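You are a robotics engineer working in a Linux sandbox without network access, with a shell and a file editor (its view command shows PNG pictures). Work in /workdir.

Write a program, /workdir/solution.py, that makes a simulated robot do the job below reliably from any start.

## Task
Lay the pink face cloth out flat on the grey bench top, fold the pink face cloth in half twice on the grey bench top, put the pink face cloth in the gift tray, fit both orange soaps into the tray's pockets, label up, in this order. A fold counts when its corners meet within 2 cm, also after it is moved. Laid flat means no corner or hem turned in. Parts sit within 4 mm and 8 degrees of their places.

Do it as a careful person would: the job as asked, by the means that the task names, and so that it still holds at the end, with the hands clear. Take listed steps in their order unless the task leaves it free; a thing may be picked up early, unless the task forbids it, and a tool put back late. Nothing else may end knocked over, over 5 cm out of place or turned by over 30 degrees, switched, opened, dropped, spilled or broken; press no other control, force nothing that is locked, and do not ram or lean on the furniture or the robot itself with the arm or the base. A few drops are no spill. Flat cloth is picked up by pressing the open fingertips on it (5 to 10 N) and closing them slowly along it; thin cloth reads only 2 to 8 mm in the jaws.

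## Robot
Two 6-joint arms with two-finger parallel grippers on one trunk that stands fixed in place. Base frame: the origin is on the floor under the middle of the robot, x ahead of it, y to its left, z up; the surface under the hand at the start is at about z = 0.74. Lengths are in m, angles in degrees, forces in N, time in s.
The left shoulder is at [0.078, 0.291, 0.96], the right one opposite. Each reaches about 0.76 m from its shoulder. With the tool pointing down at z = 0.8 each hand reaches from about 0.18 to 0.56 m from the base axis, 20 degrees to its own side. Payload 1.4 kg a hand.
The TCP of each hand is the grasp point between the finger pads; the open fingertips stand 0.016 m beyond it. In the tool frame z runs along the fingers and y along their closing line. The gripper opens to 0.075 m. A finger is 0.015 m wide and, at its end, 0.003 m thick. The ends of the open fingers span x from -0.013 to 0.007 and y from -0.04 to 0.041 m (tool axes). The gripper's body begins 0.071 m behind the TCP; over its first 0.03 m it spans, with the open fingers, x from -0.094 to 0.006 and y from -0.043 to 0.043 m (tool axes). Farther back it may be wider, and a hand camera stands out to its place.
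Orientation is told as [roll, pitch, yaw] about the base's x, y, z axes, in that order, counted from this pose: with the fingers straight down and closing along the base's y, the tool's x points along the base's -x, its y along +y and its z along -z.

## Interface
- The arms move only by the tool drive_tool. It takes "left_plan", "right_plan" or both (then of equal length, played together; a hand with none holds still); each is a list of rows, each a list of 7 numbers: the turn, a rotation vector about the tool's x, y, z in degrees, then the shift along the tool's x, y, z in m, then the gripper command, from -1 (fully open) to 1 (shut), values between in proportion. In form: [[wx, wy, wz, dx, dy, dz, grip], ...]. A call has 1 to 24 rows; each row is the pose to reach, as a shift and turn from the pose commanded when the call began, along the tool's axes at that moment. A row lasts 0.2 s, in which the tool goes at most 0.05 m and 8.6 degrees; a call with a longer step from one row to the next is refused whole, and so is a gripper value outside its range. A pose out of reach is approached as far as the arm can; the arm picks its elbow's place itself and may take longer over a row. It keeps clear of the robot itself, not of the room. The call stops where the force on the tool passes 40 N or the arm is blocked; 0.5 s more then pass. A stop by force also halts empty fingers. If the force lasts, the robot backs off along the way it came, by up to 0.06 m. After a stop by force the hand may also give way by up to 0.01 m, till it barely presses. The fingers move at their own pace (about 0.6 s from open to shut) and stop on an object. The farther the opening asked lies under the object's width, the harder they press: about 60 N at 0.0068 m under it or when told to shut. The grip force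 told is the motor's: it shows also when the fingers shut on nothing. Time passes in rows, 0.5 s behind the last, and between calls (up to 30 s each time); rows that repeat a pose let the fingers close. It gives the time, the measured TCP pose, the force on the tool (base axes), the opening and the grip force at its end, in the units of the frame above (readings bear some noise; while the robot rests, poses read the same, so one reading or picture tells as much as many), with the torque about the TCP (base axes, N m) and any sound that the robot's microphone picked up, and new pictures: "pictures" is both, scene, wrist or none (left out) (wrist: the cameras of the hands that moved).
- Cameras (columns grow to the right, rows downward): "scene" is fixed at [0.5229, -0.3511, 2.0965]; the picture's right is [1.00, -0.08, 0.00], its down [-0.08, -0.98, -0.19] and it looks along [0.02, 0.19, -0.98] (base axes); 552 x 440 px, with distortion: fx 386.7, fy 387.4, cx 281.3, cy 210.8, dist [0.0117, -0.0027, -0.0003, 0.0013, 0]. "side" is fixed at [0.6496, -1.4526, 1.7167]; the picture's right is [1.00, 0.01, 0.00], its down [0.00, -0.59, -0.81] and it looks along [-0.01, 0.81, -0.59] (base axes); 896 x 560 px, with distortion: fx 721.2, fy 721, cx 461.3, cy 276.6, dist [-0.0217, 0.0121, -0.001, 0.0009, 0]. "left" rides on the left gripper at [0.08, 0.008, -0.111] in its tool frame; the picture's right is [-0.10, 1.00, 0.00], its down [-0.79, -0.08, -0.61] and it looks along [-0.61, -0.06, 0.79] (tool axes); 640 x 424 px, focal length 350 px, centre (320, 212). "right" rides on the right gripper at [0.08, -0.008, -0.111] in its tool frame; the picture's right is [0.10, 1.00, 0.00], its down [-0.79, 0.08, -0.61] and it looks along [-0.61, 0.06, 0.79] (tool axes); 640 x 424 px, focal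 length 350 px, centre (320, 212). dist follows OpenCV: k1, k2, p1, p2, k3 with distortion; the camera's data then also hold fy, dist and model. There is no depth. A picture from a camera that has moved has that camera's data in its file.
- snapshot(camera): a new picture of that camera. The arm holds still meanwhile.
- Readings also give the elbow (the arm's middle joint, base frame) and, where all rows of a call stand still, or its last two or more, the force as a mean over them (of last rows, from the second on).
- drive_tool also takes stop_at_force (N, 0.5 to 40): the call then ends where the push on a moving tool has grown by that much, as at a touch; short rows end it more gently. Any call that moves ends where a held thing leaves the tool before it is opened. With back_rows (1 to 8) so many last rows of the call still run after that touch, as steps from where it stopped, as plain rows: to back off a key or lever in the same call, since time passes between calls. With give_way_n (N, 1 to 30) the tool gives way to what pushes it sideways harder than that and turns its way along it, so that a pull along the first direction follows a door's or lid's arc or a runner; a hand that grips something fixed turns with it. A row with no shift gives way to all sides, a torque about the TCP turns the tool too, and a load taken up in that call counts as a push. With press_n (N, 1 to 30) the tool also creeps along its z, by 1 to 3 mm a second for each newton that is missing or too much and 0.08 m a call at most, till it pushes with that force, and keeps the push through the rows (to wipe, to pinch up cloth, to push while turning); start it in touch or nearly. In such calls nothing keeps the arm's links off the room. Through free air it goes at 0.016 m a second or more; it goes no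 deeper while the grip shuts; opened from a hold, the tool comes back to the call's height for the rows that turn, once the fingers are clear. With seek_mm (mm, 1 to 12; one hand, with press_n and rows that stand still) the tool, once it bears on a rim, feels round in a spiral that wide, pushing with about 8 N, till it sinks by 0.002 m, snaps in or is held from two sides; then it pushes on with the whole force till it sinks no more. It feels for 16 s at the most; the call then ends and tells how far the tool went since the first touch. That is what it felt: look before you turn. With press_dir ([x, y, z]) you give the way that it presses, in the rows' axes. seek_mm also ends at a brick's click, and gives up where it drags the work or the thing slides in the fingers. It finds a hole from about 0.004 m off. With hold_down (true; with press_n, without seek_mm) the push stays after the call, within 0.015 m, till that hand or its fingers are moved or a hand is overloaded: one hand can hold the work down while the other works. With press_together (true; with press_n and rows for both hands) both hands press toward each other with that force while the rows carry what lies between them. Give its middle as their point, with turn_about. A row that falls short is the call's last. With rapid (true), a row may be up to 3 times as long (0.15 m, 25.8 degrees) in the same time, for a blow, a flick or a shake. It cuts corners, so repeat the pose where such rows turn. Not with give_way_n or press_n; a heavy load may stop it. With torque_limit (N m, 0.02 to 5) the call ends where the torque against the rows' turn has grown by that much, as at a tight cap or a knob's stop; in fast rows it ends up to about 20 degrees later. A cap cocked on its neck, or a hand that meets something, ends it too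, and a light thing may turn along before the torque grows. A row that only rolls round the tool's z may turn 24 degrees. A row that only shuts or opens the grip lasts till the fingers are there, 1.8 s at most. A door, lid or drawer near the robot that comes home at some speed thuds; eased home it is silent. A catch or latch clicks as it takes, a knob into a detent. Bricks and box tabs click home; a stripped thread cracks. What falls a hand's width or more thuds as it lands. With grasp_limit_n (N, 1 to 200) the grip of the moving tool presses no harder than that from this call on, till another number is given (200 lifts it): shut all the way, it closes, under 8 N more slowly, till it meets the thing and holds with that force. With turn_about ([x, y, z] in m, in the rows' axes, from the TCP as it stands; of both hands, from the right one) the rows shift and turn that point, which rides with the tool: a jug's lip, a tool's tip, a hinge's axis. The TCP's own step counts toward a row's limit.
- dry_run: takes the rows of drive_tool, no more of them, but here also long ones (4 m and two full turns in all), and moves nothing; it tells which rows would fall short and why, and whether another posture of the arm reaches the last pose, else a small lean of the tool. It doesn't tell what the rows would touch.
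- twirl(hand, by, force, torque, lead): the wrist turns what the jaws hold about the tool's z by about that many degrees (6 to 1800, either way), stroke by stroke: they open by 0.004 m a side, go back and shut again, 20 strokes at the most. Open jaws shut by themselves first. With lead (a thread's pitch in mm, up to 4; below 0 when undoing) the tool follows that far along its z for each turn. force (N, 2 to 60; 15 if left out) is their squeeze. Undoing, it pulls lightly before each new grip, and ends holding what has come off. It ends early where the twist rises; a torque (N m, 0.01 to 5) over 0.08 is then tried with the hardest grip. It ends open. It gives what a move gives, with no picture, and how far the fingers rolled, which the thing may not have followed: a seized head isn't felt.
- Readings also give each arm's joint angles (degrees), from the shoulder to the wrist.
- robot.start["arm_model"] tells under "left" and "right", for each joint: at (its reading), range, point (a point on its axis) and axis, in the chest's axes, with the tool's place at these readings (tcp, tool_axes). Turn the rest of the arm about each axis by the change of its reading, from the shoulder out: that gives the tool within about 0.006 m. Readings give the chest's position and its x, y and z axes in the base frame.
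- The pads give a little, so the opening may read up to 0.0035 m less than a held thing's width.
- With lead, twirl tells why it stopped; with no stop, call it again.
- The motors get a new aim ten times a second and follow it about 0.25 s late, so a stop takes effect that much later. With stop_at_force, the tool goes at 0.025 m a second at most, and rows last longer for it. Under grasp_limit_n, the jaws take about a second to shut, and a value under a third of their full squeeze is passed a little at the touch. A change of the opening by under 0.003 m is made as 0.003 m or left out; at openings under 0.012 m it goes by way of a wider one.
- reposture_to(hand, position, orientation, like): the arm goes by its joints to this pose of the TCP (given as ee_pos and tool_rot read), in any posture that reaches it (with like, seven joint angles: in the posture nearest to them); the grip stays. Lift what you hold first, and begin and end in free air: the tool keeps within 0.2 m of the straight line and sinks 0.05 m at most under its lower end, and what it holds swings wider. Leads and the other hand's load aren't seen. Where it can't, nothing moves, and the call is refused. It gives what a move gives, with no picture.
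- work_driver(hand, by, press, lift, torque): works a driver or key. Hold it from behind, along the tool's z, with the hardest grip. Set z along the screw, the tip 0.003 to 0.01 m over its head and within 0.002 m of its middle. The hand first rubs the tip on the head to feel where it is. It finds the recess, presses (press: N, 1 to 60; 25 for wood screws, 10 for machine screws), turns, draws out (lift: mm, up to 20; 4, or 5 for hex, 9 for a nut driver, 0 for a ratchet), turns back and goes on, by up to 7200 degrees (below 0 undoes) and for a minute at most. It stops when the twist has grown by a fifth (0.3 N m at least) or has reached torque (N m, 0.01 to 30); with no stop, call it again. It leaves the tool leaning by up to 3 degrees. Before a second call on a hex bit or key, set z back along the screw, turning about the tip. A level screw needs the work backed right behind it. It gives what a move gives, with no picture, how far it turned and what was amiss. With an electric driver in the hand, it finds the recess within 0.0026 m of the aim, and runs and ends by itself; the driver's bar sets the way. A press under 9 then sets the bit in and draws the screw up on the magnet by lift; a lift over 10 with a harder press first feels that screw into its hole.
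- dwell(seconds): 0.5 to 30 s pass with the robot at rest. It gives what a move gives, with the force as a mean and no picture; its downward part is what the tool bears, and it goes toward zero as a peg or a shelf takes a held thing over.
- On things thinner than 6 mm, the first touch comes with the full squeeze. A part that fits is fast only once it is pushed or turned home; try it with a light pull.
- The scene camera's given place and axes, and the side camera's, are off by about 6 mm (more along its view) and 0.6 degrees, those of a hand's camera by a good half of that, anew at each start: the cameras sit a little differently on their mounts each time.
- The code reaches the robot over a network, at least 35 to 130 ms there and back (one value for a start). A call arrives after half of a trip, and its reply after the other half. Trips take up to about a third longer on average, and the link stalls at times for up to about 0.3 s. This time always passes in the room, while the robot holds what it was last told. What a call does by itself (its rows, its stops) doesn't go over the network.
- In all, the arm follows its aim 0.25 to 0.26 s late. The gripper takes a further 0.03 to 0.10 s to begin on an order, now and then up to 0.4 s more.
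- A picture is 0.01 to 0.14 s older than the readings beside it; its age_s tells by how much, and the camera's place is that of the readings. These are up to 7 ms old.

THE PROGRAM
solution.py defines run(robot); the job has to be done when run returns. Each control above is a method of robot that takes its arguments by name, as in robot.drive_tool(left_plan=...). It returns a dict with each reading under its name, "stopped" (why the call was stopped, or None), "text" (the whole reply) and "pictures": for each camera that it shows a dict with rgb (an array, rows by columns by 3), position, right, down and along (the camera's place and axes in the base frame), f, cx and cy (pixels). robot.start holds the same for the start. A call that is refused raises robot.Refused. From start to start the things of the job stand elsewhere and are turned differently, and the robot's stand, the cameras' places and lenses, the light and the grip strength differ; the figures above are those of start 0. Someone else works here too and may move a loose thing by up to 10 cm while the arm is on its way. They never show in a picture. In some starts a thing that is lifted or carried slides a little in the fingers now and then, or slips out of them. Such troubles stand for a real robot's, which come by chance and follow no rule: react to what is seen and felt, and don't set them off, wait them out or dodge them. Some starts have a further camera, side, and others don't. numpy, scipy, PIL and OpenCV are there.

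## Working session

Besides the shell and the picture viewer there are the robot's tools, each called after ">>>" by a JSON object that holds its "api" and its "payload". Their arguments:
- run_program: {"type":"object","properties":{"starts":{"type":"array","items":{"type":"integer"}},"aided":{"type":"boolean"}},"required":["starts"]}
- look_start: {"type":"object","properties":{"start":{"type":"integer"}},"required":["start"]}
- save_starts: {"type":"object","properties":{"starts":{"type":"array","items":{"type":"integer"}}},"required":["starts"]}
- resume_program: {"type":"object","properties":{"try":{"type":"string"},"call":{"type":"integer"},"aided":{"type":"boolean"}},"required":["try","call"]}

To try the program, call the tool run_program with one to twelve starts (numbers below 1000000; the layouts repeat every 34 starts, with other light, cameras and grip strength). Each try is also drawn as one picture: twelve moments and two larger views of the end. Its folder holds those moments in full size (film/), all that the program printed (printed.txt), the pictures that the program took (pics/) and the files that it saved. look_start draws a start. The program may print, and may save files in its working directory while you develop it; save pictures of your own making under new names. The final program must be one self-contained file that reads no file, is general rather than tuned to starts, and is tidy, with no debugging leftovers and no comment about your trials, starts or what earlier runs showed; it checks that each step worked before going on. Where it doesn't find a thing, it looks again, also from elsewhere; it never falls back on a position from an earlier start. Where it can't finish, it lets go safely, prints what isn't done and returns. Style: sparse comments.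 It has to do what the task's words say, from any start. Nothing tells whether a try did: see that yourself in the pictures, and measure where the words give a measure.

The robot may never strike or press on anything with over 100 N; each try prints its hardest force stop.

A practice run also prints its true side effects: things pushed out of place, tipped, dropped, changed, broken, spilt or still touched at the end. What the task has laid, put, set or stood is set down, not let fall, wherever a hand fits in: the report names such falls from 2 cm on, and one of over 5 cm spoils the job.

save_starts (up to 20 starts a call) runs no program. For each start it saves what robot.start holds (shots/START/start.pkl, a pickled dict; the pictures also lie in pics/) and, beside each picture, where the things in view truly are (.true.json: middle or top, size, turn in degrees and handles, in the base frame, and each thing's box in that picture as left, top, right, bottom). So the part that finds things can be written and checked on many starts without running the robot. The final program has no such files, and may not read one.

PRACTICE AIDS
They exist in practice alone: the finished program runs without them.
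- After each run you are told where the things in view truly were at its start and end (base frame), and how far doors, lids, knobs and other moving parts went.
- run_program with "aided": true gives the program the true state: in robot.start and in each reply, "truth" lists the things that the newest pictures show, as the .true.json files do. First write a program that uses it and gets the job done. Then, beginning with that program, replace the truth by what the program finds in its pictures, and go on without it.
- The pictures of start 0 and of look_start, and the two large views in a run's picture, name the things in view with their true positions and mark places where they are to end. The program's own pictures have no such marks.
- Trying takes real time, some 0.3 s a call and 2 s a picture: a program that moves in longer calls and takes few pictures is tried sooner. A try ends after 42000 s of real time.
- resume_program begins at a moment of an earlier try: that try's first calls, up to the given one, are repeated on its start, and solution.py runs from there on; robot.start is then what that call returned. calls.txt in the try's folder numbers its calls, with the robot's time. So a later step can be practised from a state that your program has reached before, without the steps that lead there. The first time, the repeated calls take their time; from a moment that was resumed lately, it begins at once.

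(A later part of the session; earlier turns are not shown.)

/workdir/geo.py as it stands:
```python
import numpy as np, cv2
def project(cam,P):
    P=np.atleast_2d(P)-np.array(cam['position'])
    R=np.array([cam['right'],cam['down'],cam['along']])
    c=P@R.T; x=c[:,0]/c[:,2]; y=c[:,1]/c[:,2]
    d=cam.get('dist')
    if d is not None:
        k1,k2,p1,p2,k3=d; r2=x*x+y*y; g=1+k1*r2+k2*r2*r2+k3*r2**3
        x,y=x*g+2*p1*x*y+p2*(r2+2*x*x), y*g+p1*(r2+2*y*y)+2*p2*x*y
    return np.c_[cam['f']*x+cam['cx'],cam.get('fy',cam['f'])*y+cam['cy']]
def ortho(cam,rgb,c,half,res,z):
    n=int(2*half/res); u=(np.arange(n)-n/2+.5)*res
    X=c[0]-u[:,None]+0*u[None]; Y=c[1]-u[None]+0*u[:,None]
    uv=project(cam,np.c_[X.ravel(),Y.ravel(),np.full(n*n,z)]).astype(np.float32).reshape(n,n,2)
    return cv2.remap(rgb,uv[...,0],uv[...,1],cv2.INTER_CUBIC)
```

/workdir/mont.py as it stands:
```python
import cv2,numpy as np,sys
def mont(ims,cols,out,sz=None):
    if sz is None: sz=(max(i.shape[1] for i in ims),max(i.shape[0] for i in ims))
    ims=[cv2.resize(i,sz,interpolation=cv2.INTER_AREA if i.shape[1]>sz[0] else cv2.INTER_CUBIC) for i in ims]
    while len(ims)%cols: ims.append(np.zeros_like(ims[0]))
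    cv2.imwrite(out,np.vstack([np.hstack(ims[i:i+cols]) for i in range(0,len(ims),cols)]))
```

```bash
cd /workdir && cat fake.py sm.sh pv.py ov.py t8.py; ls runs | head -100; ls runs/010_start5 runs/010_start5/film; cat runs/010_start5/log.txt | cut -c1-260
```

```text
# dry check: kinematic robot with a painted flat cloth
import pickle,json,sys,numpy as np,cv2
G={}; exec(open('solution.py').read(),G); globals().update({k:v for k,v in G.items() if not k.startswith('__')})
class Fake:
    class Refused(Exception): pass
    def __init__(s,n):
        s.start=pickle.load(open(f'shots/{n}/start.pkl','rb')); s.start['truth']=json.load(open(f'shots/{n}/pics/000_scene.true.json'))['things']; s.st=dict(s.start); s.looks=0
        s.polys=[None,[(.54,.28),(.30,.27),(.29,.02),(.46,.04),(.53,.15)],[(.55,.283),(.285,.283),(.285,.018),(.55,.018)],[(.53,.283),(.395,.283),(.395,.018),(.53,.018)],[(.53,.283),(.395,.283),(.395,.15),(.53,.15)]]
        v=View(s.start['pictures']['scene']); v.balance(); o=cloth_outline(Patch(v,(0.05,-0.7),(1.0,0.95),0.0015)); s.polys[0]=o.points
    def paint(s,cam):
        cam=dict(cam); im=np.full(cam['rgb'].shape,150,np.uint8); P=np.array(s.polys[min(max(s.looks-1,0),4)]); P=np.vstack([np.linspace(a,b,30) for a,b in zip(P,np.roll(P,-1,0))])
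        cv2.fillPoly(im,[np.clip(View(cam).pixels(np.c_[P,np.full(len(P),0.743)]),-5000,5000).astype(np.int32)],(220,160,162)); cam['rgb']=im; return cam
    def drive_tool(s,**k):
        s.st=dict(s.st); s.st['text']=''; s.st['pictures']={}
        for h in('left','right'):
            if h+'_plan' in k:
                rows=np.array(k[h+'_plan']); assert len(rows)<=24
                assert np.linalg.norm(np.diff(np.vstack([np.zeros(3),rows[:,3:6]]),axis=0),axis=1).max()<=0.05
                R=Rot.from_euler('xyz',s.st[h+'_tool_rot'],degrees=True).as_matrix()@DOWN; r=rows[-1]
                p=np.array(s.st[h+'_ee_pos'])+R@r[3:6]; R=R@Rot.from_rotvec(r[:3],degrees=True).as_matrix()
                s.st[h+'_ee_pos']=list(p); s.st[h+'_tool_rot']=list(Rot.from_matrix(R@DOWN).as_euler('xyz',degrees=True))
                s.st[h+'_width']=max(0.003,(1-r[6])/2*SPAN); s.st[h+'_finger_force']=50*(r[6]==1)
                if k.get('pictures'):
                    g=SIGN[h]; A=np.array([[-0.10*g,1,0],[-.79,-.08*g,-.61],[-.61,-.06*g,.79]])@R.T
                    s.st['pictures'][h]=s.paint(dict(s.start['pictures'][h],position=p+R@[0.08,0.008*g,-0.111],right=A[0],down=A[1],along=A[2]))
        s.st['time_s']+=0.2*len(rows)+0.6
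        return s.st
    def dry_run(s,**k):
        assert all(len(v)<=24 for v in k.values()); return dict(text='every row is in reach')
    def snapshot(s,camera):
        s.looks+=camera=='scene'; return dict(truth=s.start['truth'],text='',pictures={camera:s.paint(s.start['pictures'][camera])})
for n in map(int,sys.argv[1:]):
    f=Fake(n); G['run'](f); print(n,f.st['time_s'])
r=$1; shift
for n in "$@"; do echo == $n; grep -h "^VAR\|LOOK\|GAPS\|  |\|PULL\|LAY\|None\|Failed\|off centre\|^NOTE" runs/${r}_start$n/log.txt | sed 's/ top=.*//; s/LOOK //' | tr -d "'" | cut -c1-${W:-170}; done
import sys,glob,cv2
from mont import mont
d=glob.glob('runs/'+sys.argv[1]+'*')[0]; cols=int(sys.argv[2]); w=int(sys.argv[3])
fs=[]
for a in sys.argv[4:]: fs+=sorted(glob.glob(d+'/pics/'+a+'*.png')) or sorted(glob.glob(d+'/'+a+'*.png')) or sorted(glob.glob(d+'/'+a+'*.jpg'))
ims=[]
for f in fs:
    im=cv2.imread(f); cv2.putText(im,f.split('/')[-1][:-4],(5,22),0,0.7,(0,0,255),2); ims.append(im)
mont(ims,cols,'v/m0.png',(w,int(w*ims[0].shape[0]/ims[0].shape[1]))); print(len(ims))
import sys,glob,cv2,json,re
from mont import mont
from geo import *
run=sys.argv[1]; cols=int(sys.argv[2]); c=eval(sys.argv[3]) if len(sys.argv)>3 else (0.42,0.17); px=int(sys.argv[4]) if len(sys.argv)>4 else 300
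ims=[]
for d in sorted(glob.glob('runs/'+run+'*/'),key=lambda s:int(re.findall(r'start(\d+)',s)[0])):
    for f in sorted(glob.glob(d+'pics/*_scene.png'))[1:]:
        cam=json.load(open(f[:-3]+'json')) if glob.glob(f[:-3]+'json') else json.load(open(d+'pics/000_scene.json'))
        im=ortho(cam,cv2.imread(f),c,0.27,0.54/px,0.743)
        cv2.putText(im,re.findall(r'start(\d+)',d)[0]+':'+f.split('/')[-1][:3],(5,20),0,0.6,(0,0,255),2); ims.append(im)
mont(ims,cols,'v/m0.png'); print(len(ims))
import glob,json,re,sys
for f in ('a_base','b_vision','d_things','f_soap'): exec(open(f'src/{f}.py').read())
from mont import mont
np.set_printoptions(precision=1,suppress=True)
def load(f,hand='right',width=0.052):
    pic=json.load(open(f.replace('.png','.json'))); pic['rgb']=cv2.imread(f)[...,::-1]; v=View(pic); g=SIGN[hand]
    A=np.array([[-0.10*g,1,0],[-.79,-.08*g,-.61],[-.61,-.06*g,.79]]); u,_,vt=np.linalg.svd(A); R=v.axes.T@(u@vt); p=v.at-R@[0.08,0.008*g,-0.111]
    v.hide_gripper(p,R,width); v.balance(); return v,(p,R)
def nums(s): return [float(x) for x in re.findall(r'-?\d+\.?\d*',s)]
def pose(n): return np.array(n[:3])/1000,Rot.from_euler('xyz',n[3:6],degrees=True).as_matrix()
def draw(im,v,pose,edges,k=1,col=(255,0,0)):
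    for a,b,_,_ in edges:
        p=v.pixels(points_of(pose,[a,b])); cv2.line(im,*[tuple(int(x) for x in np.round(((q+0.5)*k-0.5)*8)) for q in p],col,1,cv2.LINE_AA,3)
if __name__=='__main__':
  D=[]
  for n in (1,13,19,28,33,0,8,16):
    L=open(f'runs/011_start{n}/log.txt').read().split('\n'); P=sorted(glob.glob(f'runs/011_start{n}/pics/*_right.png'))[1:]; k=0; prev=''; cnt=0
    for l in L:
        if (l.startswith('  soap') and not prev.startswith('  soap')) or l.startswith(('  at soap','  held','  SEATED')): k+=1
        if l.startswith('PLAN'): pk=int(l.split()[-2]); cnt=0
        if l.startswith('  held') and 'None' not in l: h=pose(nums(l))
        if l.startswith('  tray') and 'None' not in l: t=pose(nums(l))
        if l.startswith('  MISFIT') and 'true' in l:
            tr=[nums(x)[:3] for x in l.split('true')[1:]]; m=nums(l)[:3]; tr=min(tr,key=lambda x:norm(np.array(x)-m)); cnt+=1
            if cnt in (2,3,5,7): 
                v,hp=load(P[k-1]); v2=load(P[k-1])[0]; s=carried(hp,h); v2.hide(points_of(s,CUBE*(SOAP+0.003))); tt=sight_tray(v2,t)
                if tt: D.append((n,v,s,tt,pk,np.array(tr)-[-0.3*(1-2*pk),0,2.5],hp))
        prev=l
  for ROUND,BAND in ((0.0018,0.0143),(0.0012,0.0143)):
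    E=[]; S=[]; ims=[]
    for n,v,s,tt,pk,tr,hp in D:
        sc,q=fit_soap(v,s,(0.01,0.01,0.008,4,4,10)); off=misfit(q,tt,pk)[0]*1000; e=seat_of(tt,pk)[1]@(off-tr); cam=unit((v.at-q[0])[:2])
        E.append([e[:2]@cam,e[:2]@left_of(cam),e[2],(off-tr)[0]*(1-2*pk),(off-tr)[1]]); S.append(sc)
        im=cv2.resize(v.rgb[...,::-1].astype(np.uint8),None,fx=3,fy=3,interpolation=cv2.INTER_CUBIC); draw(im,v,q,soap_edges(q[1].T@(v.at-q[0])),3); ims.append(im[280:800,700:1300])
    print(ROUND,BAND,len(E),np.median(E,0),1.48*np.median(abs(E-np.median(E,0)),0),np.mean(S).round(3))
    if (ROUND,BAND)==(0.0018,0.0143):
        mont([ims[0],ims[5]],2,'v/a.png')
        for key in sorted({(d[0],d[4]) for d in D}): print('  ',key,np.median([e for e,d in zip(E,D) if (d[0],d[4])==key],0))
003_start0
004_start0
004_start26
004_start7
005_start0
005_start1
005_start11
005_start17
005_start20
005_start21
005_start22
005_start26
005_start33
005_start4
005_start7
005_start8
006_start0
006_start1
006_start11
006_start17
006_start20
006_start21
006_start22
006_start26
006_start33
006_start4
006_start7
006_start8
007_start0
007_start1
007_start11
007_start17
007_start20
007_start21
007_start22
007_start26
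007_start33
007_start4
007_start7
007_start8
008_start0
008_start1
008_start2
008_start3
008_start4
008_start5
009_start10
009_start12
009_start19
009_start2
009_start22
009_start26
009_start3
009_start33
009_start4
009_start5
009_start8
009_start9
010_start10
010_start12
010_start19
010_start2
010_start22
010_start26
010_start3
010_start33
010_start4
010_start5
010_start8
010_start9
011_start0
011_start1
011_start13
011_start16
011_start19
011_start28
011_start33
011_start8
012_start0
012_start1
012_start13
012_start16
012_start19
012_start22
runs/010_start5:
calls.txt
film
film.png
log.txt
pics
printed.txt
solution.py

runs/010_start5/film:
00_0s.png
01_14s.png
02_28s.png
03_45s.png
04_66s.png
05_79s.png
06_99s.png
07_116s.png
08_139s.png
09_164s.png
10_191s.png
11_213s.png
VAR {'k': 6, 'pinches': 'BCDEF', 'attempts': 7, 'lift': 0.03, 'hang': 0.32, 'laystep': 0.04, 'd1': 0.02, 'lean1': 7, 'd2': 0.03, 's2': 0.065, 'lean2': 16, 'd3': 0.045, 'lean3': 20}
LOOK t=3/9 area=0.41 angles=[106, 128, 99] open=0.39 top=0.792 oc=[[0.586, 0.433, 0.743], [0.467, 0.4, 0.745], [0.505, 0.36, 0.759], [0.668, 0.336, 0.743]]
  hems []
PULL left [0.478 0.403] 99 [0.31  0.255]
  sight left [-8. -7.] [0. 0.]
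  sight left [ 1. -1.] [-8. -7.]
  touch   t=9 l p=[0.488 0.401 0.761] e=[-2.  -1.2  2.8] rot=[ 0.  0. 21.] F=[1. 1. 4.] w=0.0441 ff=0.1
  pinchD  t=14 l p=[0.488 0.401 0.758] e=[-1.6 -1.7  2.3] rot=[ 0.  0. 21.] F=[-4. -0. 10.] w=0.0036 ff=49.0
  carry   t=15 l p=[0.467 0.381 0.783] e=[ 2.6  0.6 -2.5] rot=[-0. -1. 20.] F=[ 8.  3. -1.] w=0.0036 ff=49.0
  carry   t=17 l p=[0.31  0.256 0.763] e=[-11.3   1.9  -0.1] rot=[ 1.  2. 42.] F=[0. 0. 3.] w=0.0036 ff=48.1
LOOK t=22/162 area=0.81 angles=[96, 102, 137, 95] open=0.78 top=0.765 oc=[[0.43, 0.375, 0.743], [0.289, 0.24, 0.748], [0.537, 0.175, 0.743], [0.594, 0.364, 0.743]]
  hems [(array([0.3 , 0.24]), array([0.54, 0.18])), (array([0.54, 0.18]), array([0.61, 0.4 ]))]
PULL left [0.544 0.182] 96 [0.42  0.005]
  sight left [-12.  12.] [-7. -8.]
  sight left [2. 0.] [-19.   4.]
  touch   t=31 l p=[0.515 0.206 0.759] e=[-2.7  1.8  1.4] rot=[ -0.  -4. -64.] F=[-2.  0.  6.] w=0.0437 ff=0.0
  pinchE  t=34 l p=[0.514 0.206 0.758] e=[-3.2  1.3  1.7] rot=[ -0.  -4. -64.] F=[-3.  0. 12.] w=0.0034 ff=55.5
  carry   t=36 l p=[0.5   0.177 0.788] e=[ 1.3 -1.3  1.6] rot=[  0.  -4. -65.] F=[10. -3. -1.] w=0.0032 ff=55.7
  | ['stopped in row 6 (left hand): the held thing left the tool; the commanded pose is now the measured one']
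  carry   t=38 l p=[0.416 0.056 0.782] e=[0. 0. 0.] rot=[  1.  -1. -96.] F=[ 1. -0.  0.] w=0.0 ff=32.5
LOOK t=45/276 area=0.84 angles=[87, 101, 138, 95] open=0.82 top=0.769 oc=[[0.436, 0.322, 0.743], [0.266, 0.241, 0.748], [0.465, 0.072, 0.743], [0.586, 0.226, 0.743]]
  hems [(array([0.28, 0.24]), array([0.47, 0.08])), (array([0.47, 0.08]), array([0.61, 0.25]))]
LAY
  sight left [ 7. -2.] [-17.   4.]
  sight right [-3. -4.] [-7.  1.]
  sight left [ 0. -2.] [-10.   2.]
  sight right [ 5. -4.] [-10.  -3.]
  touch   t=57 l p=[0.284 0.245 0.761] e=[-4.5  1.4  3.7] rot=[0. 9. 7.] F=[-0.  2.  8.] w=0.0437 ff=0.4
  touch   t=57 r p=[0.464 0.084 0.76 ] e=[-3.4  1.9  4.3] rot=[  0. -33.  96.] F=[-12.  -8.   6.] w=0.0441 ff=0.0
  pinchF  t=59 l p=[0.285 0.246 0.76 ] e=[-4.1  2.   4.1] rot=[1. 8. 7.] F=[ 1.  1. 16.] w=0.0038 ff=56.0
  pinchF  t=59 r p=[0.47  0.089 0.758] e=[2.7 6.3 4.6] rot=[ -1. -34.  98.] F=[-8. -5. 11.] w=0.0042 ff=18.4
  fix50   t=61 r p=[0.47  0.089 0.758] e=[2.6 6.5 4.6] rot=[ -1. -34.  98.] F=[-6. -3. 11.] w=0.0034 ff=56.1
  carry   t=68 l p=[0.554 0.253 1.069] e=[-3.  -0.5 -3.7] rot=[ 15. -30. -48.] F=[-12.  -0.  -9.] w=0.0036 ff=56.0
  carry   t=68 r p=[0.55  0.008 1.06 ] e=[-10.5   2.1  -9.9] rot=[-13. -48.  54.] F=[ 3.  3. -1.] w=0.0029 ff=55.7
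  carry   t=72 l p=[0.282 0.254 0.76 ] e=[-11.6   0.7  -2.3] rot=[ -2. -11. -43.] F=[0. 1. 3.] w=0.0036 ff=55.5
  carry   t=72 r p=[0.296 0.015 0.767] e=[-3.1  4.3  4.7] rot=[ -1. -12.  47.] F=[4. 4. 4.] w=0.0029 ff=56.0
LOOK t=79/533 area=0.91 angles=[105, 86, 93, 101] open=0.89 top=0.764 oc=[[0.524, 0.28, 0.743], [0.264, 0.258, 0.748], [0.283, -0.001, 0.746], [0.475, 0.02, 0.744]]
  hems [(array([0.27, 0.26]), array([0.29, 0.  ])), (array([0.53, 0.28]), array([0.27, 0.26])), (array([0.51, 0.02]), array([0.53, 0.28]))]
LAY
  sight left [-2.  9.] [-10.   0.]
  sight right [-3.  6.] [-5. -7.]
  sight left [ 1. -3.] [-12.   9.]
  sight right [1. 1.] [-8. -1.]
  touch   t=90 l p=[0.279 0.251 0.76 ] e=[1.4 0.2 1.9] rot=[  0.   0. -41.] F=[-0.  1.  2.] w=0.0441 ff=0.1
  touch   t=90 r p=[0.3   0.015 0.763] e=[-1.  -0.4  4.8] rot=[-0. -0. 44.] F=[-4. -4.  6.] w=0.0439 ff=0.1
  pinchB  t=92 l p=[0.28  0.248 0.757] e=[ 2.  -2.9  1.4] rot=[ -0.  -0. -41.] F=[ 1. -1. 11.] w=0.0069 ff=6.5
  pinchB  t=92 r p=[0.302 0.021 0.761] e=[0.7 5.6 5.2] rot=[ 0. -1. 44.] F=[-5. -4. 12.] w=0.0067 ff=8.1
  fix50   t=94 l p=[0.28  0.248 0.757] e=[ 2.1 -3.4  1.4] rot=[ -0.  -0. -41.] F=[-0. -0. 12.] w=0.004 ff=55.7
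  fix50   t=94 r p=[0.302 0.022 0.761] e=[1.  6.1 5.3] rot=[ 0. -1. 44.] F=[-5. -4. 12.] w=0.0042 ff=56.0
  carry   t=99 l p=[0.552 0.255 1.073] e=[-4.4 -4.9 -0.5] rot=[ 16. -30. -52.] F=[-12.  -1.  -8.] w=0.0038 ff=55.8
  carry   t=99 r p=[0.55  0.02  1.071] e=[-8.2  7.   1.2] rot=[ -6. -52.  43.] F=[-2.  1. -5.] w=0.0042 ff=55.8
  carry   t=103 l p=[0.289 0.255 0.762] e=[-4.  -4.3 -0.3] rot=[ -2. -12. -46.] F=[0. 0. 2.] w=0.0038 ff=56.3
  carry   t=103 r p=[0.296 0.027 0.767] e=[-0.5  8.8  4. ] rot=[  1. -13.  39.] F=[3. 4. 0.] w=0.0042 ff=56.2
LOOK t=110/763 area=0.96 angles=[93, 95, 92, 91] open=0.93 top=0.763 oc=[[0.512, 0.26, 0.743], [0.248, 0.269, 0.748], [0.246, 0.007, 0.745], [0.487, -0.003, 0.743]]
  hems [(array([0.26, 0.27]), array([0.26, 0.01])), (array([0.5, 0. ]), array([0.52, 0.26])), (array([0.52, 0.26]), array([0.26, 0.27])), (array([0.26, 0.01]), array([0.5, 0. ]))]
LAY
  sight left [-2.  3.] [-11.   6.]
  sight right [-1.  0.] [-7.  0.]
  sight left [ 1. -2.] [-13.   9.]
  sight right [2. 1.] [-8.  0.]
  touch   t=122 l p=[0.26  0.26  0.759] e=[ 0.8 -1.2  1.1] rot=[  0.   0. -52.] F=[1. 1. 4.] w=0.0435 ff=0.1
  touch   t=122 r p=[0.263 0.022 0.762] e=[-2.  -1.3  4.5] rot=[-0. -4. 49.] F=[-6. -7.  6.] w=0.0437 ff=0.1
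  pinchC  t=123 l p=[0.264 0.259 0.757] e=[ 4.1 -2.8  1.1] rot=[  0.  -1. -52.] F=[ 1.  0. 12.] w=0.0042 ff=56.1
  pinchC  t=123 r p=[0.266 0.027 0.761] e=[1.6 3.7 5.4] rot=[ 0. -5. 49.] F=[-4. -4. 12.] w=0.0042 ff=56.2
  carry   t=128 l p=[0.551 0.256 1.073] e=[-4.3 -5.  -0.3] rot=[ 18. -28. -59.] F=[-11.  -1.  -8.] w=0.004 ff=55.6
  carry   t=128 r p=[0.552 0.016 1.068] e=[-7.9  2.6 -2.3] rot=[-17. -49.  59.] F=[-2.  0. -5.] w=0.004 ff=56.3
  carry   t=132 l p=[0.29  0.257 0.763] e=[-1.7 -2.7  0.1] rot=[ -1. -12. -52.] F=[-0. -0.  3.] w=0.004 ff=55.5
  carry   t=132 r p=[0.3   0.023 0.765] e=[2.7 4.9 2.8] rot=[  0. -13.  50.] F=[ 3.  4. -0.] w=0.004 ff=55.9
LOOK t=144/978 area=1.02 angles=[92, 93, 90, 90] open=1.0 top=0.75 oc=[[0.52, 0.27, 0.743], [0.255, 0.281, 0.749], [0.237, 0.017, 0.746], [0.502, 0.004, 0.744]]
  hems [(array([0.25, 0.02]), array([0.51, 0.01])), (array([0.26, 0.28]), array([0.25, 0.02])), (array([0.51, 0.01]), array([0.53, 0.27])), (array([0.53, 0.27]), array([0.26, 0.28]))]
LAY
  sight left [-1.  1.] [-12.   7.]
  sight right [-3. -1.] [-6.  1.]
  sight left [0. 2.] [-13.   8.]
  sight right [0. 2.] [-9.  0.]
  touch   t=155 l p=[0.261 0.278 0.76 ] e=[-1.6 -0.1  1.9] rot=[ -0.  -8. -57.] F=[ 1. -1.  3.] w=0.0439 ff=0.0
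  touch   t=155 r p=[0.256 0.039 0.766] e=[1.4 1.1 7.8] rot=[ 0.  7. 44.] F=[-4. -6.  4.] w=0.0435 ff=0.0
  pinchD  t=164 l p=[0.264 0.278 0.754] e=[ 0.9 -0.4 -1.3] rot=[  0.  -8. -58.] F=[-1. -1.  8.] w=0.0036 ff=56.4
  pinchD  t=164 r p=[0.256 0.04  0.764] e=[1.8 2.4 8.1] rot=[ 0.  7. 43.] F=[-4. -7. 11.] w=0.0042 ff=46.5
  carry   t=170 l p=[0.55  0.261 1.071] e=[-4.6 -3.  -2. ] rot=[ 19. -27. -61.] F=[-12.  -0.  -8.] w=0.0034 ff=55.2
  carry   t=170 r p=[0.551 0.014 1.068] e=[-6.2 -0.9 -1.9] rot=[-15. -49.  56.] F=[ 2.  3. -2.] w=0.0042 ff=45.0
  carry   t=174 l p=[0.288 0.261 0.764] e=[-3.1 -2.6  1.4] rot=[ -1. -12. -54.] F=[ 0. -1.  2.] w=0.0032 ff=55.8
  carry   t=174 r p=[0.294 0.017 0.764] e=[-0.3 -2.2  1.5] rot=[  0. -12.  48.] F=[3. 4. 3.] w=0.0042 ff=45.5
LOOK t=181/1253 area=0.89 angles=[89, 94, 98, 96] open=0.88 top=0.776 oc=[[0.525, 0.229, 0.743], [0.264, 0.259, 0.744], [0.262, -0.006, 0.745], [0.46, -0.032, 0.746]]
  hems [(array([ 0.47, -0.03]), array([0.53, 0.23])), (array([0.27, 0.26]), array([ 0.27, -0.  ])), (array([0.53, 0.23]), array([0.27, 0.26]))]
LAY
  sight left [  5. -13.] [-13.  10.]
  sight right [ 1. -5.] [-9.  2.]
  sight left [ 1. -2.] [-8. -3.]
  sight right [-1.  1.] [-8. -3.]
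  touch   t=193 l p=[0.512 0.211 0.762] e=[ 5.  -1.6  4.3] rot=[-1. -1. 34.] F=[-1.  1.  2.] w=0.0437 ff=0.1
  touch   t=193 r p=[ 0.447 -0.018  0.761] e=[-5.  -7.2  2.9] rot=[  1.   1. 111.] F=[-6. -5.  7.] w=0.0435 ff=0.0
  pinchE  t=201 l p=[0.511 0.211 0.758] e=[ 4.  -2.3  2. ] rot=[-0. -1. 34.] F=[-2.  0.  9.] w=0.0038 ff=56.5
  pinchE  t=201 r p=[ 0.458 -0.011  0.759] e=[ 6.  -0.3  2.7] rot=[ -2.   1. 112.] F=[-2. -1. 12.] w=0.004 ff=56.1
  carry   t=206 l p=[0.558 0.243 1.071] e=[-2.3 -0.3 -2. ] rot=[-23. -26.  54.] F=[-12.   0.  -8.] w=0.0036 ff=56.0
  carry   t=206 r p=[0.549 0.006 1.058] e=[-11.   -3.5 -14.1] rot=[-39.  -7. 132.] F=[ 2.  2. -2.] w=0.0036 ff=56.0
  carry   t=211 l p=[0.296 0.241 0.763] e=[-0.8 -2.3  0.7] rot=[  0. -11.  47.] F=[1. 1. 4.] w=0.0036 ff=56.4
  carry   t=211 r p=[0.306 0.011 0.768] e=[ 6.8 -4.   5.8] rot=[ -1. -11. 125.] F=[6. 6. 2.] w=0.0034 ff=56.4
  | EXC Traceback (most recent call last):
  File "solution.py", line 1040, in run
    try: main(robot)
         ~~~~^^^^^^^
  File "solution.py", line 1031, in main
    o=job.spread(); q,u,v=job.frame_of(o); VAR['pinches']='DE'
  File "solution.py", line 902, in spread
    raise Failed('the cloth does not lie flat')
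<run_path>.Failed: the cloth does not lie flat
```

```bash
cd /workdir && W=200 sh sm.sh 010 2 3 12 19 22 26 9 10 8 4 33; python3 ov.py 010 10 "(0.42,0.14)" 190
```

```text
== 2
VAR {k: 0, pinches: BCDEF, attempts: 7, lift: 0.03, hang: 0.3, laystep: 0.022, d1: 0.02, lean1: 7, d2: 0.03, s2: 0.045, lean2: 10, d3: 0.035, lean3: 20}
t=3/10 area=0.37 angles=[99, 123, 97, 106] open=0.36
PULL left [0.584 0.334] 97 [0.31  0.255]
t=23/144 area=0.78 angles=[96, 94, 134, 83] open=0.78
PULL left [0.518 0.122] 96 [0.36  0.035]
t=54/384 area=0.81 angles=[92, 102, 110, 86] open=0.82
LAY
t=94/661 area=0.93 angles=[93, 100, 85, 88] open=0.93
LAY
t=130/914 area=0.98 angles=[93, 98, 89, 89] open=0.99
t=156/1058 area=1.00 angles=[95, 99, 96, 98] open=1.0
GAPS fold1 1-0:[-262, 1] 2-3:[-263, 13] 0-3:[5, 267] 1-2:[6, 255] z [6, 11, 6, 4] max 371
== 3
VAR {k: 1, pinches: BCDEF, attempts: 7, lift: 0.07, hang: 0.3, laystep: 0.022, d1: 0.02, lean1: 7, d2: 0.036, s2: 0.045, lean2: 10, d3: 0.035, lean3: 32}
t=4/11 area=0.37 angles=[98, 110, 96, 108] open=0.36
PULL left [0.487 0.198] 96 [0.31  0.255]
t=24/190 area=0.66 angles=[99, 129, 75, 96] open=0.66
LAY
t=61/494 area=0.86 angles=[94, 97, 86, 93] open=0.85
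LAY
t=103/817 area=0.87 angles=[92, 94, 93, 97] open=0.86
LAY
  | DRY right hand would fall short: row 20 (row 20: joint 4 at its end (1 is at the shoulder); short by 0.041 m and 321.0 degrees; another posture of the arm reaches the last pose)
t=104/823 area=0.87 angles=[95, 92, 94, 96] open=0.86
LAY
t=141/1076 area=0.90 angles=[104, 104, 90, 98] open=0.88
LAY
t=176/1347 area=1.00 angles=[94, 95, 91, 97] open=0.99
  | DRY left hand would fall short: row 5 (row 5: the arm would meet the other arm; short by 0.011 m and 1.0 degrees; another posture of the arm reaches the last pose)
t=197/1433 area=1.01 angles=[93, 96, 97, 95] open=0.99
GAPS fold1 1-0:[-263, -3] 2-3:[-262, 8] 0-3:[6, 268] 1-2:[4, 257] z [3, 12, 7, 3] max 372
== 12
VAR {k: 2, pinches: BCDEF, attempts: 7, lift: 0.03, hang: 0.3, laystep: 0.04, d1: 0.02, lean1: 7, d2: 0.03, s2: 0.065, lean2: 10, d3: 0.045, lean3: 20}
t=3/12 area=0.38 angles=[103, 140, 100, 116] open=0.37
PULL left [0.465 0.307] 100 [0.31  0.255]
  sight left None [0. 0.]
t=12/37 area=0.38 angles=[101, 140, 100, 113] open=0.37
PULL left [0.463 0.309] 100 [0.31  0.255]
t=33/205 area=0.79 angles=[98, 106, 135, 86] open=0.77
PULL left [0.508 0.12 ] 98 [0.39  0.035]
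t=64/444 area=0.84 angles=[91, 100, 96, 85] open=0.84
LAY
t=100/723 area=0.92 angles=[95, 96, 82, 94] open=0.92
LAY
t=136/975 area=1.02 angles=[94, 99, 86, 98] open=1.0
t=171/1202 area=0.52 angles=[142, 115, 97, 90, 100] open=0.51
GAPS fold1 1-0:[10, 1] 2-3:[25, 15] 0-3:[1, 265] 1-2:[-14, 252] z [3, 9, 5, 3] max 266
t=197/1387 area=0.26 angles=[103, 102, 90, 101] open=0.26
GAPS fold2 1-0:[9, 1] 2-3:[31, 7] 0-3:[20, 6] 1-2:[-2, 0] z [3, 9, 19, 31] max 31
  sight right None [-20.  24.]
t=217/1436 area=0.26 angles=[104, 105, 94, 98] open=0.26
GAPS stow 1-0:[2, 9] 2-3:[2, 31] 0-3:[0, 21] 1-2:[0, -2] z [3, 9, 19, 31] max 31
off centre [0.026 0.421]
== 19
VAR {k: 3, pinches: BCDEF, attempts: 7, lift: 0.07, hang: 0.3, laystep: 0.04, d1: 0.026, lean1: 7, d2: 0.036, s2: 0.065, lean2: 10, d3: 0.045, lean3: 32}
t=3/10 area=0.37 angles=[104, 139, 119, 96, 120] open=0.37
PULL left [0.467 0.443] 96 [0.31  0.255]
t=32/311 area=0.83 angles=[96, 93, 139, 88] open=0.81
PULL left [0.519 0.197] 96 [0.3   0.095]
t=57/474 area=0.68 angles=[97, 124, 89, 47] open=0.67
PULL left [0.515 0.21 ] 97 [0.51  0.035]
  | [stopped in row 5 (left hand): the held thing left the tool; the commanded pose is now the measured one]
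t=83/630 area=0.80 angles=[94, 99, 91, 53] open=0.79
PULL left [0.528 0.115] 94 [0.51  0.035]
t=105/744 area=0.88 angles=[100, 99, 92, 135, 91] open=0.87
PULL left [0.502 0.028] 100 [0.45  0.005]
t=133/906 area=0.90 angles=[92, 100, 93, 92] open=0.88
LAY
t=179/1240 area=0.96 angles=[95, 99, 88, 99] open=0.95
LAY
  | EXC Traceback (most recent call last):
    raise Failed(the cloth does not lie flat)
<run_path>.Failed: the cloth does not lie flat
== 22
VAR {k: 4, pinches: BCDEF, attempts: 7, lift: 0.03, hang: 0.3, laystep: 0.022, d1: 0.026, lean1: 7, d2: 0.03, s2: 0.045, lean2: 16, d3: 0.035, lean3: 20}
t=3/12 area=0.36 angles=[99, 112, 97, 119] open=0.36
PULL left [0.457 0.283] 97 [0.31  0.255]
t=24/184 area=0.62 angles=[94, 93, 100] open=0.63
PULL left [0.609 0.218] 94 [0.51  0.035]
t=48/305 area=0.67 angles=[96, 111, 97, 98] open=0.68
LAY
t=86/686 area=0.57 angles=[95, 95, 101, 110] open=0.56
LAY
  | DRY right hand would fall short: row 16, 17 (row 16: joint 4 at its end (1 is at the shoulder); short by 0.055 m and 314.0 degrees; another posture of the arm reaches the last pose)
t=88/694 area=0.57 angles=[96, 94, 99, 112] open=0.56
LAY
  | DRY right hand would fall short: row 21, 22, 23, 24 (row 21: joint 4 at its end (1 is at the shoulder); short by 0.034 m and 289.0 degrees; another posture of the arm reaches the last pose)
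t=89/700 area=0.57 angles=[96, 96, 102, 111] open=0.56
LAY
t=124/1059 area=0.54 angles=[123, 95, 92, 91] open=0.54
LAY
  | EXC Traceback (most recent call last):
    raise Failed(the cloth does not lie flat)
<run_path>.Failed: the cloth does not lie flat
== 26
VAR {k: 5, pinches: BCDEF, attempts: 7, lift: 0.07, hang: 0.3, laystep: 0.022, d1: 0.026, lean1: 7, d2: 0.036, s2: 0.045, lean2: 16, d3: 0.035, lean3: 32}
t=4/12 area=0.36 angles=[101, 138, 111, 97, 114] open=0.35
PULL left [0.445 0.223] 97 [0.31  0.255]
t=27/204 area=0.42 angles=[97, 127, 117, 70, 106] open=0.42
PULL left [0.392 0.179] 106 [0.32  0.015]
t=54/431 area=0.71 angles=[96, 97, 94, 108] open=0.71
LAY
  | DRY right hand would fall short: row 14, 15, 16, 17 (row 14: joint 6 at its end (1 is at the shoulder); short by 0.027 m and 142.0 degrees; another posture of the arm reaches the last pose)
t=56/438 area=0.71 angles=[96, 97, 95, 109] open=0.71
LAY
  | DRY right hand would fall short: row 14, 15, 16, 17 (row 14: joint 6 at its end (1 is at the shoulder); short by 0.028 m and 141.0 degrees; another posture of the arm reaches the last pose)
t=57/442 area=0.71 angles=[97, 97, 95, 108] open=0.71
LAY
  | DRY right hand would fall short: row 14, 15, 16, 17 (row 14: joint 6 at its end (1 is at the shoulder); short by 0.028 m and 141.0 degrees; another posture of the arm reaches the last pose)
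t=58/448 area=0.71 angles=[96, 97, 95, 109] open=0.71
LAY
  | DRY right hand would fall short: row 14, 15, 16, 17 (row 14: joint 6 at its end (1 is at the shoulder); short by 0.027 m and 141.0 degrees; another posture of the arm reaches the last pose)
t=60/453 area=0.71 angles=[107, 98, 97, 94] open=0.71
LAY
  | DRY right hand would fall short: row 14, 15, 16, 17 (row 14: joint 6 at its end (1 is at the shoulder); short by 0.028 m and 141.0 degrees; another posture of the arm reaches the last pose)
  | EXC Traceback (most recent call last):
    raise Failed(the cloth does not lie flat)
<run_path>.Failed: the cloth does not lie flat
== 9
VAR {k: 7, pinches: BCDEF, attempts: 7, lift: 0.07, hang: 0.32, laystep: 0.04, d1: 0.02, lean1: 7, d2: 0.036, s2: 0.065, lean2: 16, d3: 0.045, lean3: 32}
t=2/9 area=0.39 angles=[105, 141, 129, 100, 138] open=0.37
PULL left [0.464 0.407] 100 [0.31  0.359]
t=22/181 area=0.40 angles=[107, 142, 129, 104] open=0.38
PULL left [0.463 0.405] 104 [0.31  0.359]
t=48/432 area=0.80 angles=[96, 102, 137, 97] open=0.79
PULL left [0.502 0.208] 96 [0.36  0.139]
t=66/542 area=0.69 angles=[110, 128, 96, 59] open=0.69
PULL left [0.547 0.219] 110 [0.49  0.139]
t=86/655 area=0.64 angles=[118, 110, 98, 97] open=0.65
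LAY
t=126/910 area=1.00 angles=[99, 97, 96, 101] open=0.99
t=163/1144 area=0.51 angles=[100, 100, 89, 100] open=0.5
GAPS fold1 1-0:[-2, 0] 2-3:[0, 2] 0-3:[29, 264] 1-2:[27, 262] z [3, 13, 14, 3] max 266
t=192/1357 area=0.27 angles=[99, 101, 105, 98] open=0.28
GAPS fold2 1-0:[-2, 0] 2-3:[3, 17] 0-3:[12, 22] 1-2:[8, 5] z [3, 13, 15, 29] max 25
  sight right None [-12. -11.]
t=212/1407 area=0.27 angles=[101, 100, 104, 97] open=0.28
GAPS stow 1-0:[-1, -2] 2-3:[-12, 13] 0-3:[-10, 23] 1-2:[1, 9] z [3, 13, 15, 29] max 25
off centre [-0.082  0.35 ]
== 10
VAR {k: 8, pinches: BCDEF, attempts: 7, lift: 0.03, hang: 0.32, laystep: 0.022, d1: 0.02, lean1: 7, d2: 0.03, s2: 0.045, lean2: 10, d3: 0.035, lean3: 20}
t=2/8 area=0.39 angles=[104, 120, 97] open=0.39
PULL left [0.496 0.461] 97 [0.31  0.255]
t=23/147 area=0.41 angles=[103, 127, 102, 113] open=0.41
PULL left [0.492 0.471] 102 [0.31  0.255]
t=46/326 area=0.81 angles=[96, 98, 86] open=0.8
PULL left [0.557 0.208] 96 [0.42  0.005]
t=77/525 area=0.84 angles=[90, 103, 115, 89] open=0.83
LAY
  | [stopped in row 6 (left hand): the held thing left the tool; the commanded pose is now the measured one]
t=112/808 area=0.86 angles=[94, 95, 92, 89] open=0.84
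LAY
  | [stopped in row 6 (left hand): the held thing left the tool; the commanded pose is now the measured one]
t=145/1060 area=1.02 angles=[95, 95, 89, 94] open=1.0
t=180/1290 area=0.51 angles=[99, 96, 93, 94] open=0.51
GAPS fold1 1-0:[-2, 0] 2-3:[-4, 4] 0-3:[20, 268] 1-2:[22, 264] z [3, 15, 13, 3] max 268
t=207/1440 area=0.27 angles=[95, 110, 97, 101] open=0.27
GAPS fold2 1-0:[-1, 0] 2-3:[-7, 21] 0-3:[-1, 16] 1-2:[5, -5] z [3, 13, 23, 32] max 22
  sight right None [-13.  -1.]
t=225/1475 area=0.27 angles=[94, 109, 98, 101] open=0.27
GAPS stow 1-0:[-1, -1] 2-3:[-20, 9] 0-3:[-12, 10] 1-2:[7, 1] z [3, 13, 23, 32] max 22
off centre [-0.089  0.37 ]
== 8
VAR {k: 9, pinches: BCDEF, attempts: 7, lift: 0.07, hang: 0.32, laystep: 0.022, d1: 0.026, lean1: 7, d2: 0.036, s2: 0.045, lean2: 10, d3: 0.035, lean3: 32}
t=4/13 area=0.44 angles=[106, 110, 89, 75] open=0.43
PULL left [0.445 0.22 ] 89 [0.31  0.255]
t=23/138 area=0.80 angles=[99, 98, 126, 94] open=0.77
LAY
t=58/381 area=0.88 angles=[96, 90, 89, 97] open=0.86
LAY
t=92/613 area=1.03 angles=[97, 96, 86, 96] open=1.0
t=120/806 area=0.52 angles=[108, 97, 95, 103] open=0.5
GAPS fold1 1-0:[4, 4] 2-3:[5, 7] 0-3:[11, 267] 1-2:[10, 264] z [3, 16, 16, 3] max 272
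t=150/986 area=0.28 angles=[101, 133, 131, 99, 101] open=0.27
GAPS fold2 1-0:[5, 4] 2-3:[4, 24] 0-3:[15, 3] 1-2:[15, -17] z [3, 14, 12, 32] max 25
  sight right None [24.  7.]
t=169/1031 area=0.28 angles=[101, 135, 130, 98, 101] open=0.27
GAPS stow 1-0:[3, 6] 2-3:[-4, 24] 0-3:[13, 8] 1-2:[20, -10] z [3, 14, 12, 32] max 25
off centre [0.029 0.518]
== 4
VAR {k: 10, pinches: BCDEF, attempts: 7, lift: 0.03, hang: 0.32, laystep: 0.04, d1: 0.026, lean1: 7, d2: 0.03, s2: 0.065, lean2: 10, d3: 0.045, lean3: 20}
t=4/11 area=0.49 angles=[109, 127, 98, 96] open=0.48
PULL left [0.509 0.244] 98 [0.31  0.255]
t=28/198 area=0.77 angles=[95, 103, 121, 88] open=0.75
LAY
t=66/489 area=0.97 angles=[121, 96, 89, 84] open=0.97
LAY
t=103/747 area=1.01 angles=[96, 97, 90, 95] open=1.0
LAY
t=145/1079 area=0.94 angles=[92, 99, 89, 61] open=0.93
LAY
  | DRY right hand would fall short: row 14 (row 14: the arm cant take that pose from this posture; short by 0.043 m and 276.0 degrees; another posture of the arm reaches the last pose)
t=147/1084 area=0.94 angles=[93, 97, 89, 62] open=0.93
PULL left [0.521 0.222] 97 [0.51  0.275]
t=170/1209 area=0.94 angles=[96, 49, 91, 93] open=0.95
LAY
  | EXC Traceback (most recent call last):
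    raise Failed(the cloth does not lie flat)
<run_path>.Failed: the cloth does not lie flat
== 33
VAR {k: 11, pinches: BCDEF, attempts: 7, lift: 0.07, hang: 0.32, laystep: 0.04, d1: 0.026, lean1: 7, d2: 0.036, s2: 0.065, lean2: 10, d3: 0.045, lean3: 32}
t=3/11 area=0.40 angles=[101, 119, 96, 60] open=0.4
PULL left [0.427 0.251] 96 [0.31  0.255]
t=22/134 area=0.65 angles=[95, 105, 120, 74] open=0.66
LAY
  | [stopped in row 4 (left hand): the held thing left the tool; the commanded pose is now the measured one]
t=62/456 area=0.93 angles=[97, 115, 75, 77] open=0.92
LAY
t=103/768 area=0.90 angles=[98, 120, 57, 95] open=0.9
LAY
t=142/1047 area=0.89 angles=[96, 96, 54, 94] open=0.88
LAY
  | DRY right hand would fall short: row 21, 22, 23, 24 (row 21: joint 4 at its end (1 is at the shoulder); short by 0.037 m and 317.0 degrees; another posture of the arm reaches the last pose)
t=143/1054 area=0.89 angles=[96, 96, 56, 95] open=0.88
LAY
  | DRY right hand would fall short: row 21, 22, 23, 24 (row 21: joint 4 at its end (1 is at the shoulder); short by 0.037 m and 317.0 degrees; another posture of the arm reaches the last pose)
t=144/1059 area=0.89 angles=[95, 96, 55, 94] open=0.88
LAY
  | DRY right hand would fall short: row 21, 22, 23, 24 (row 21: joint 4 at its end (1 is at the shoulder); short by 0.037 m and 314.0 degrees; another posture of the arm reaches the last pose)
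  | EXC Traceback (most recent call last):
    raise Failed(the cloth does not lie flat)
<run_path>.Failed: the cloth does not lie flat
90
```

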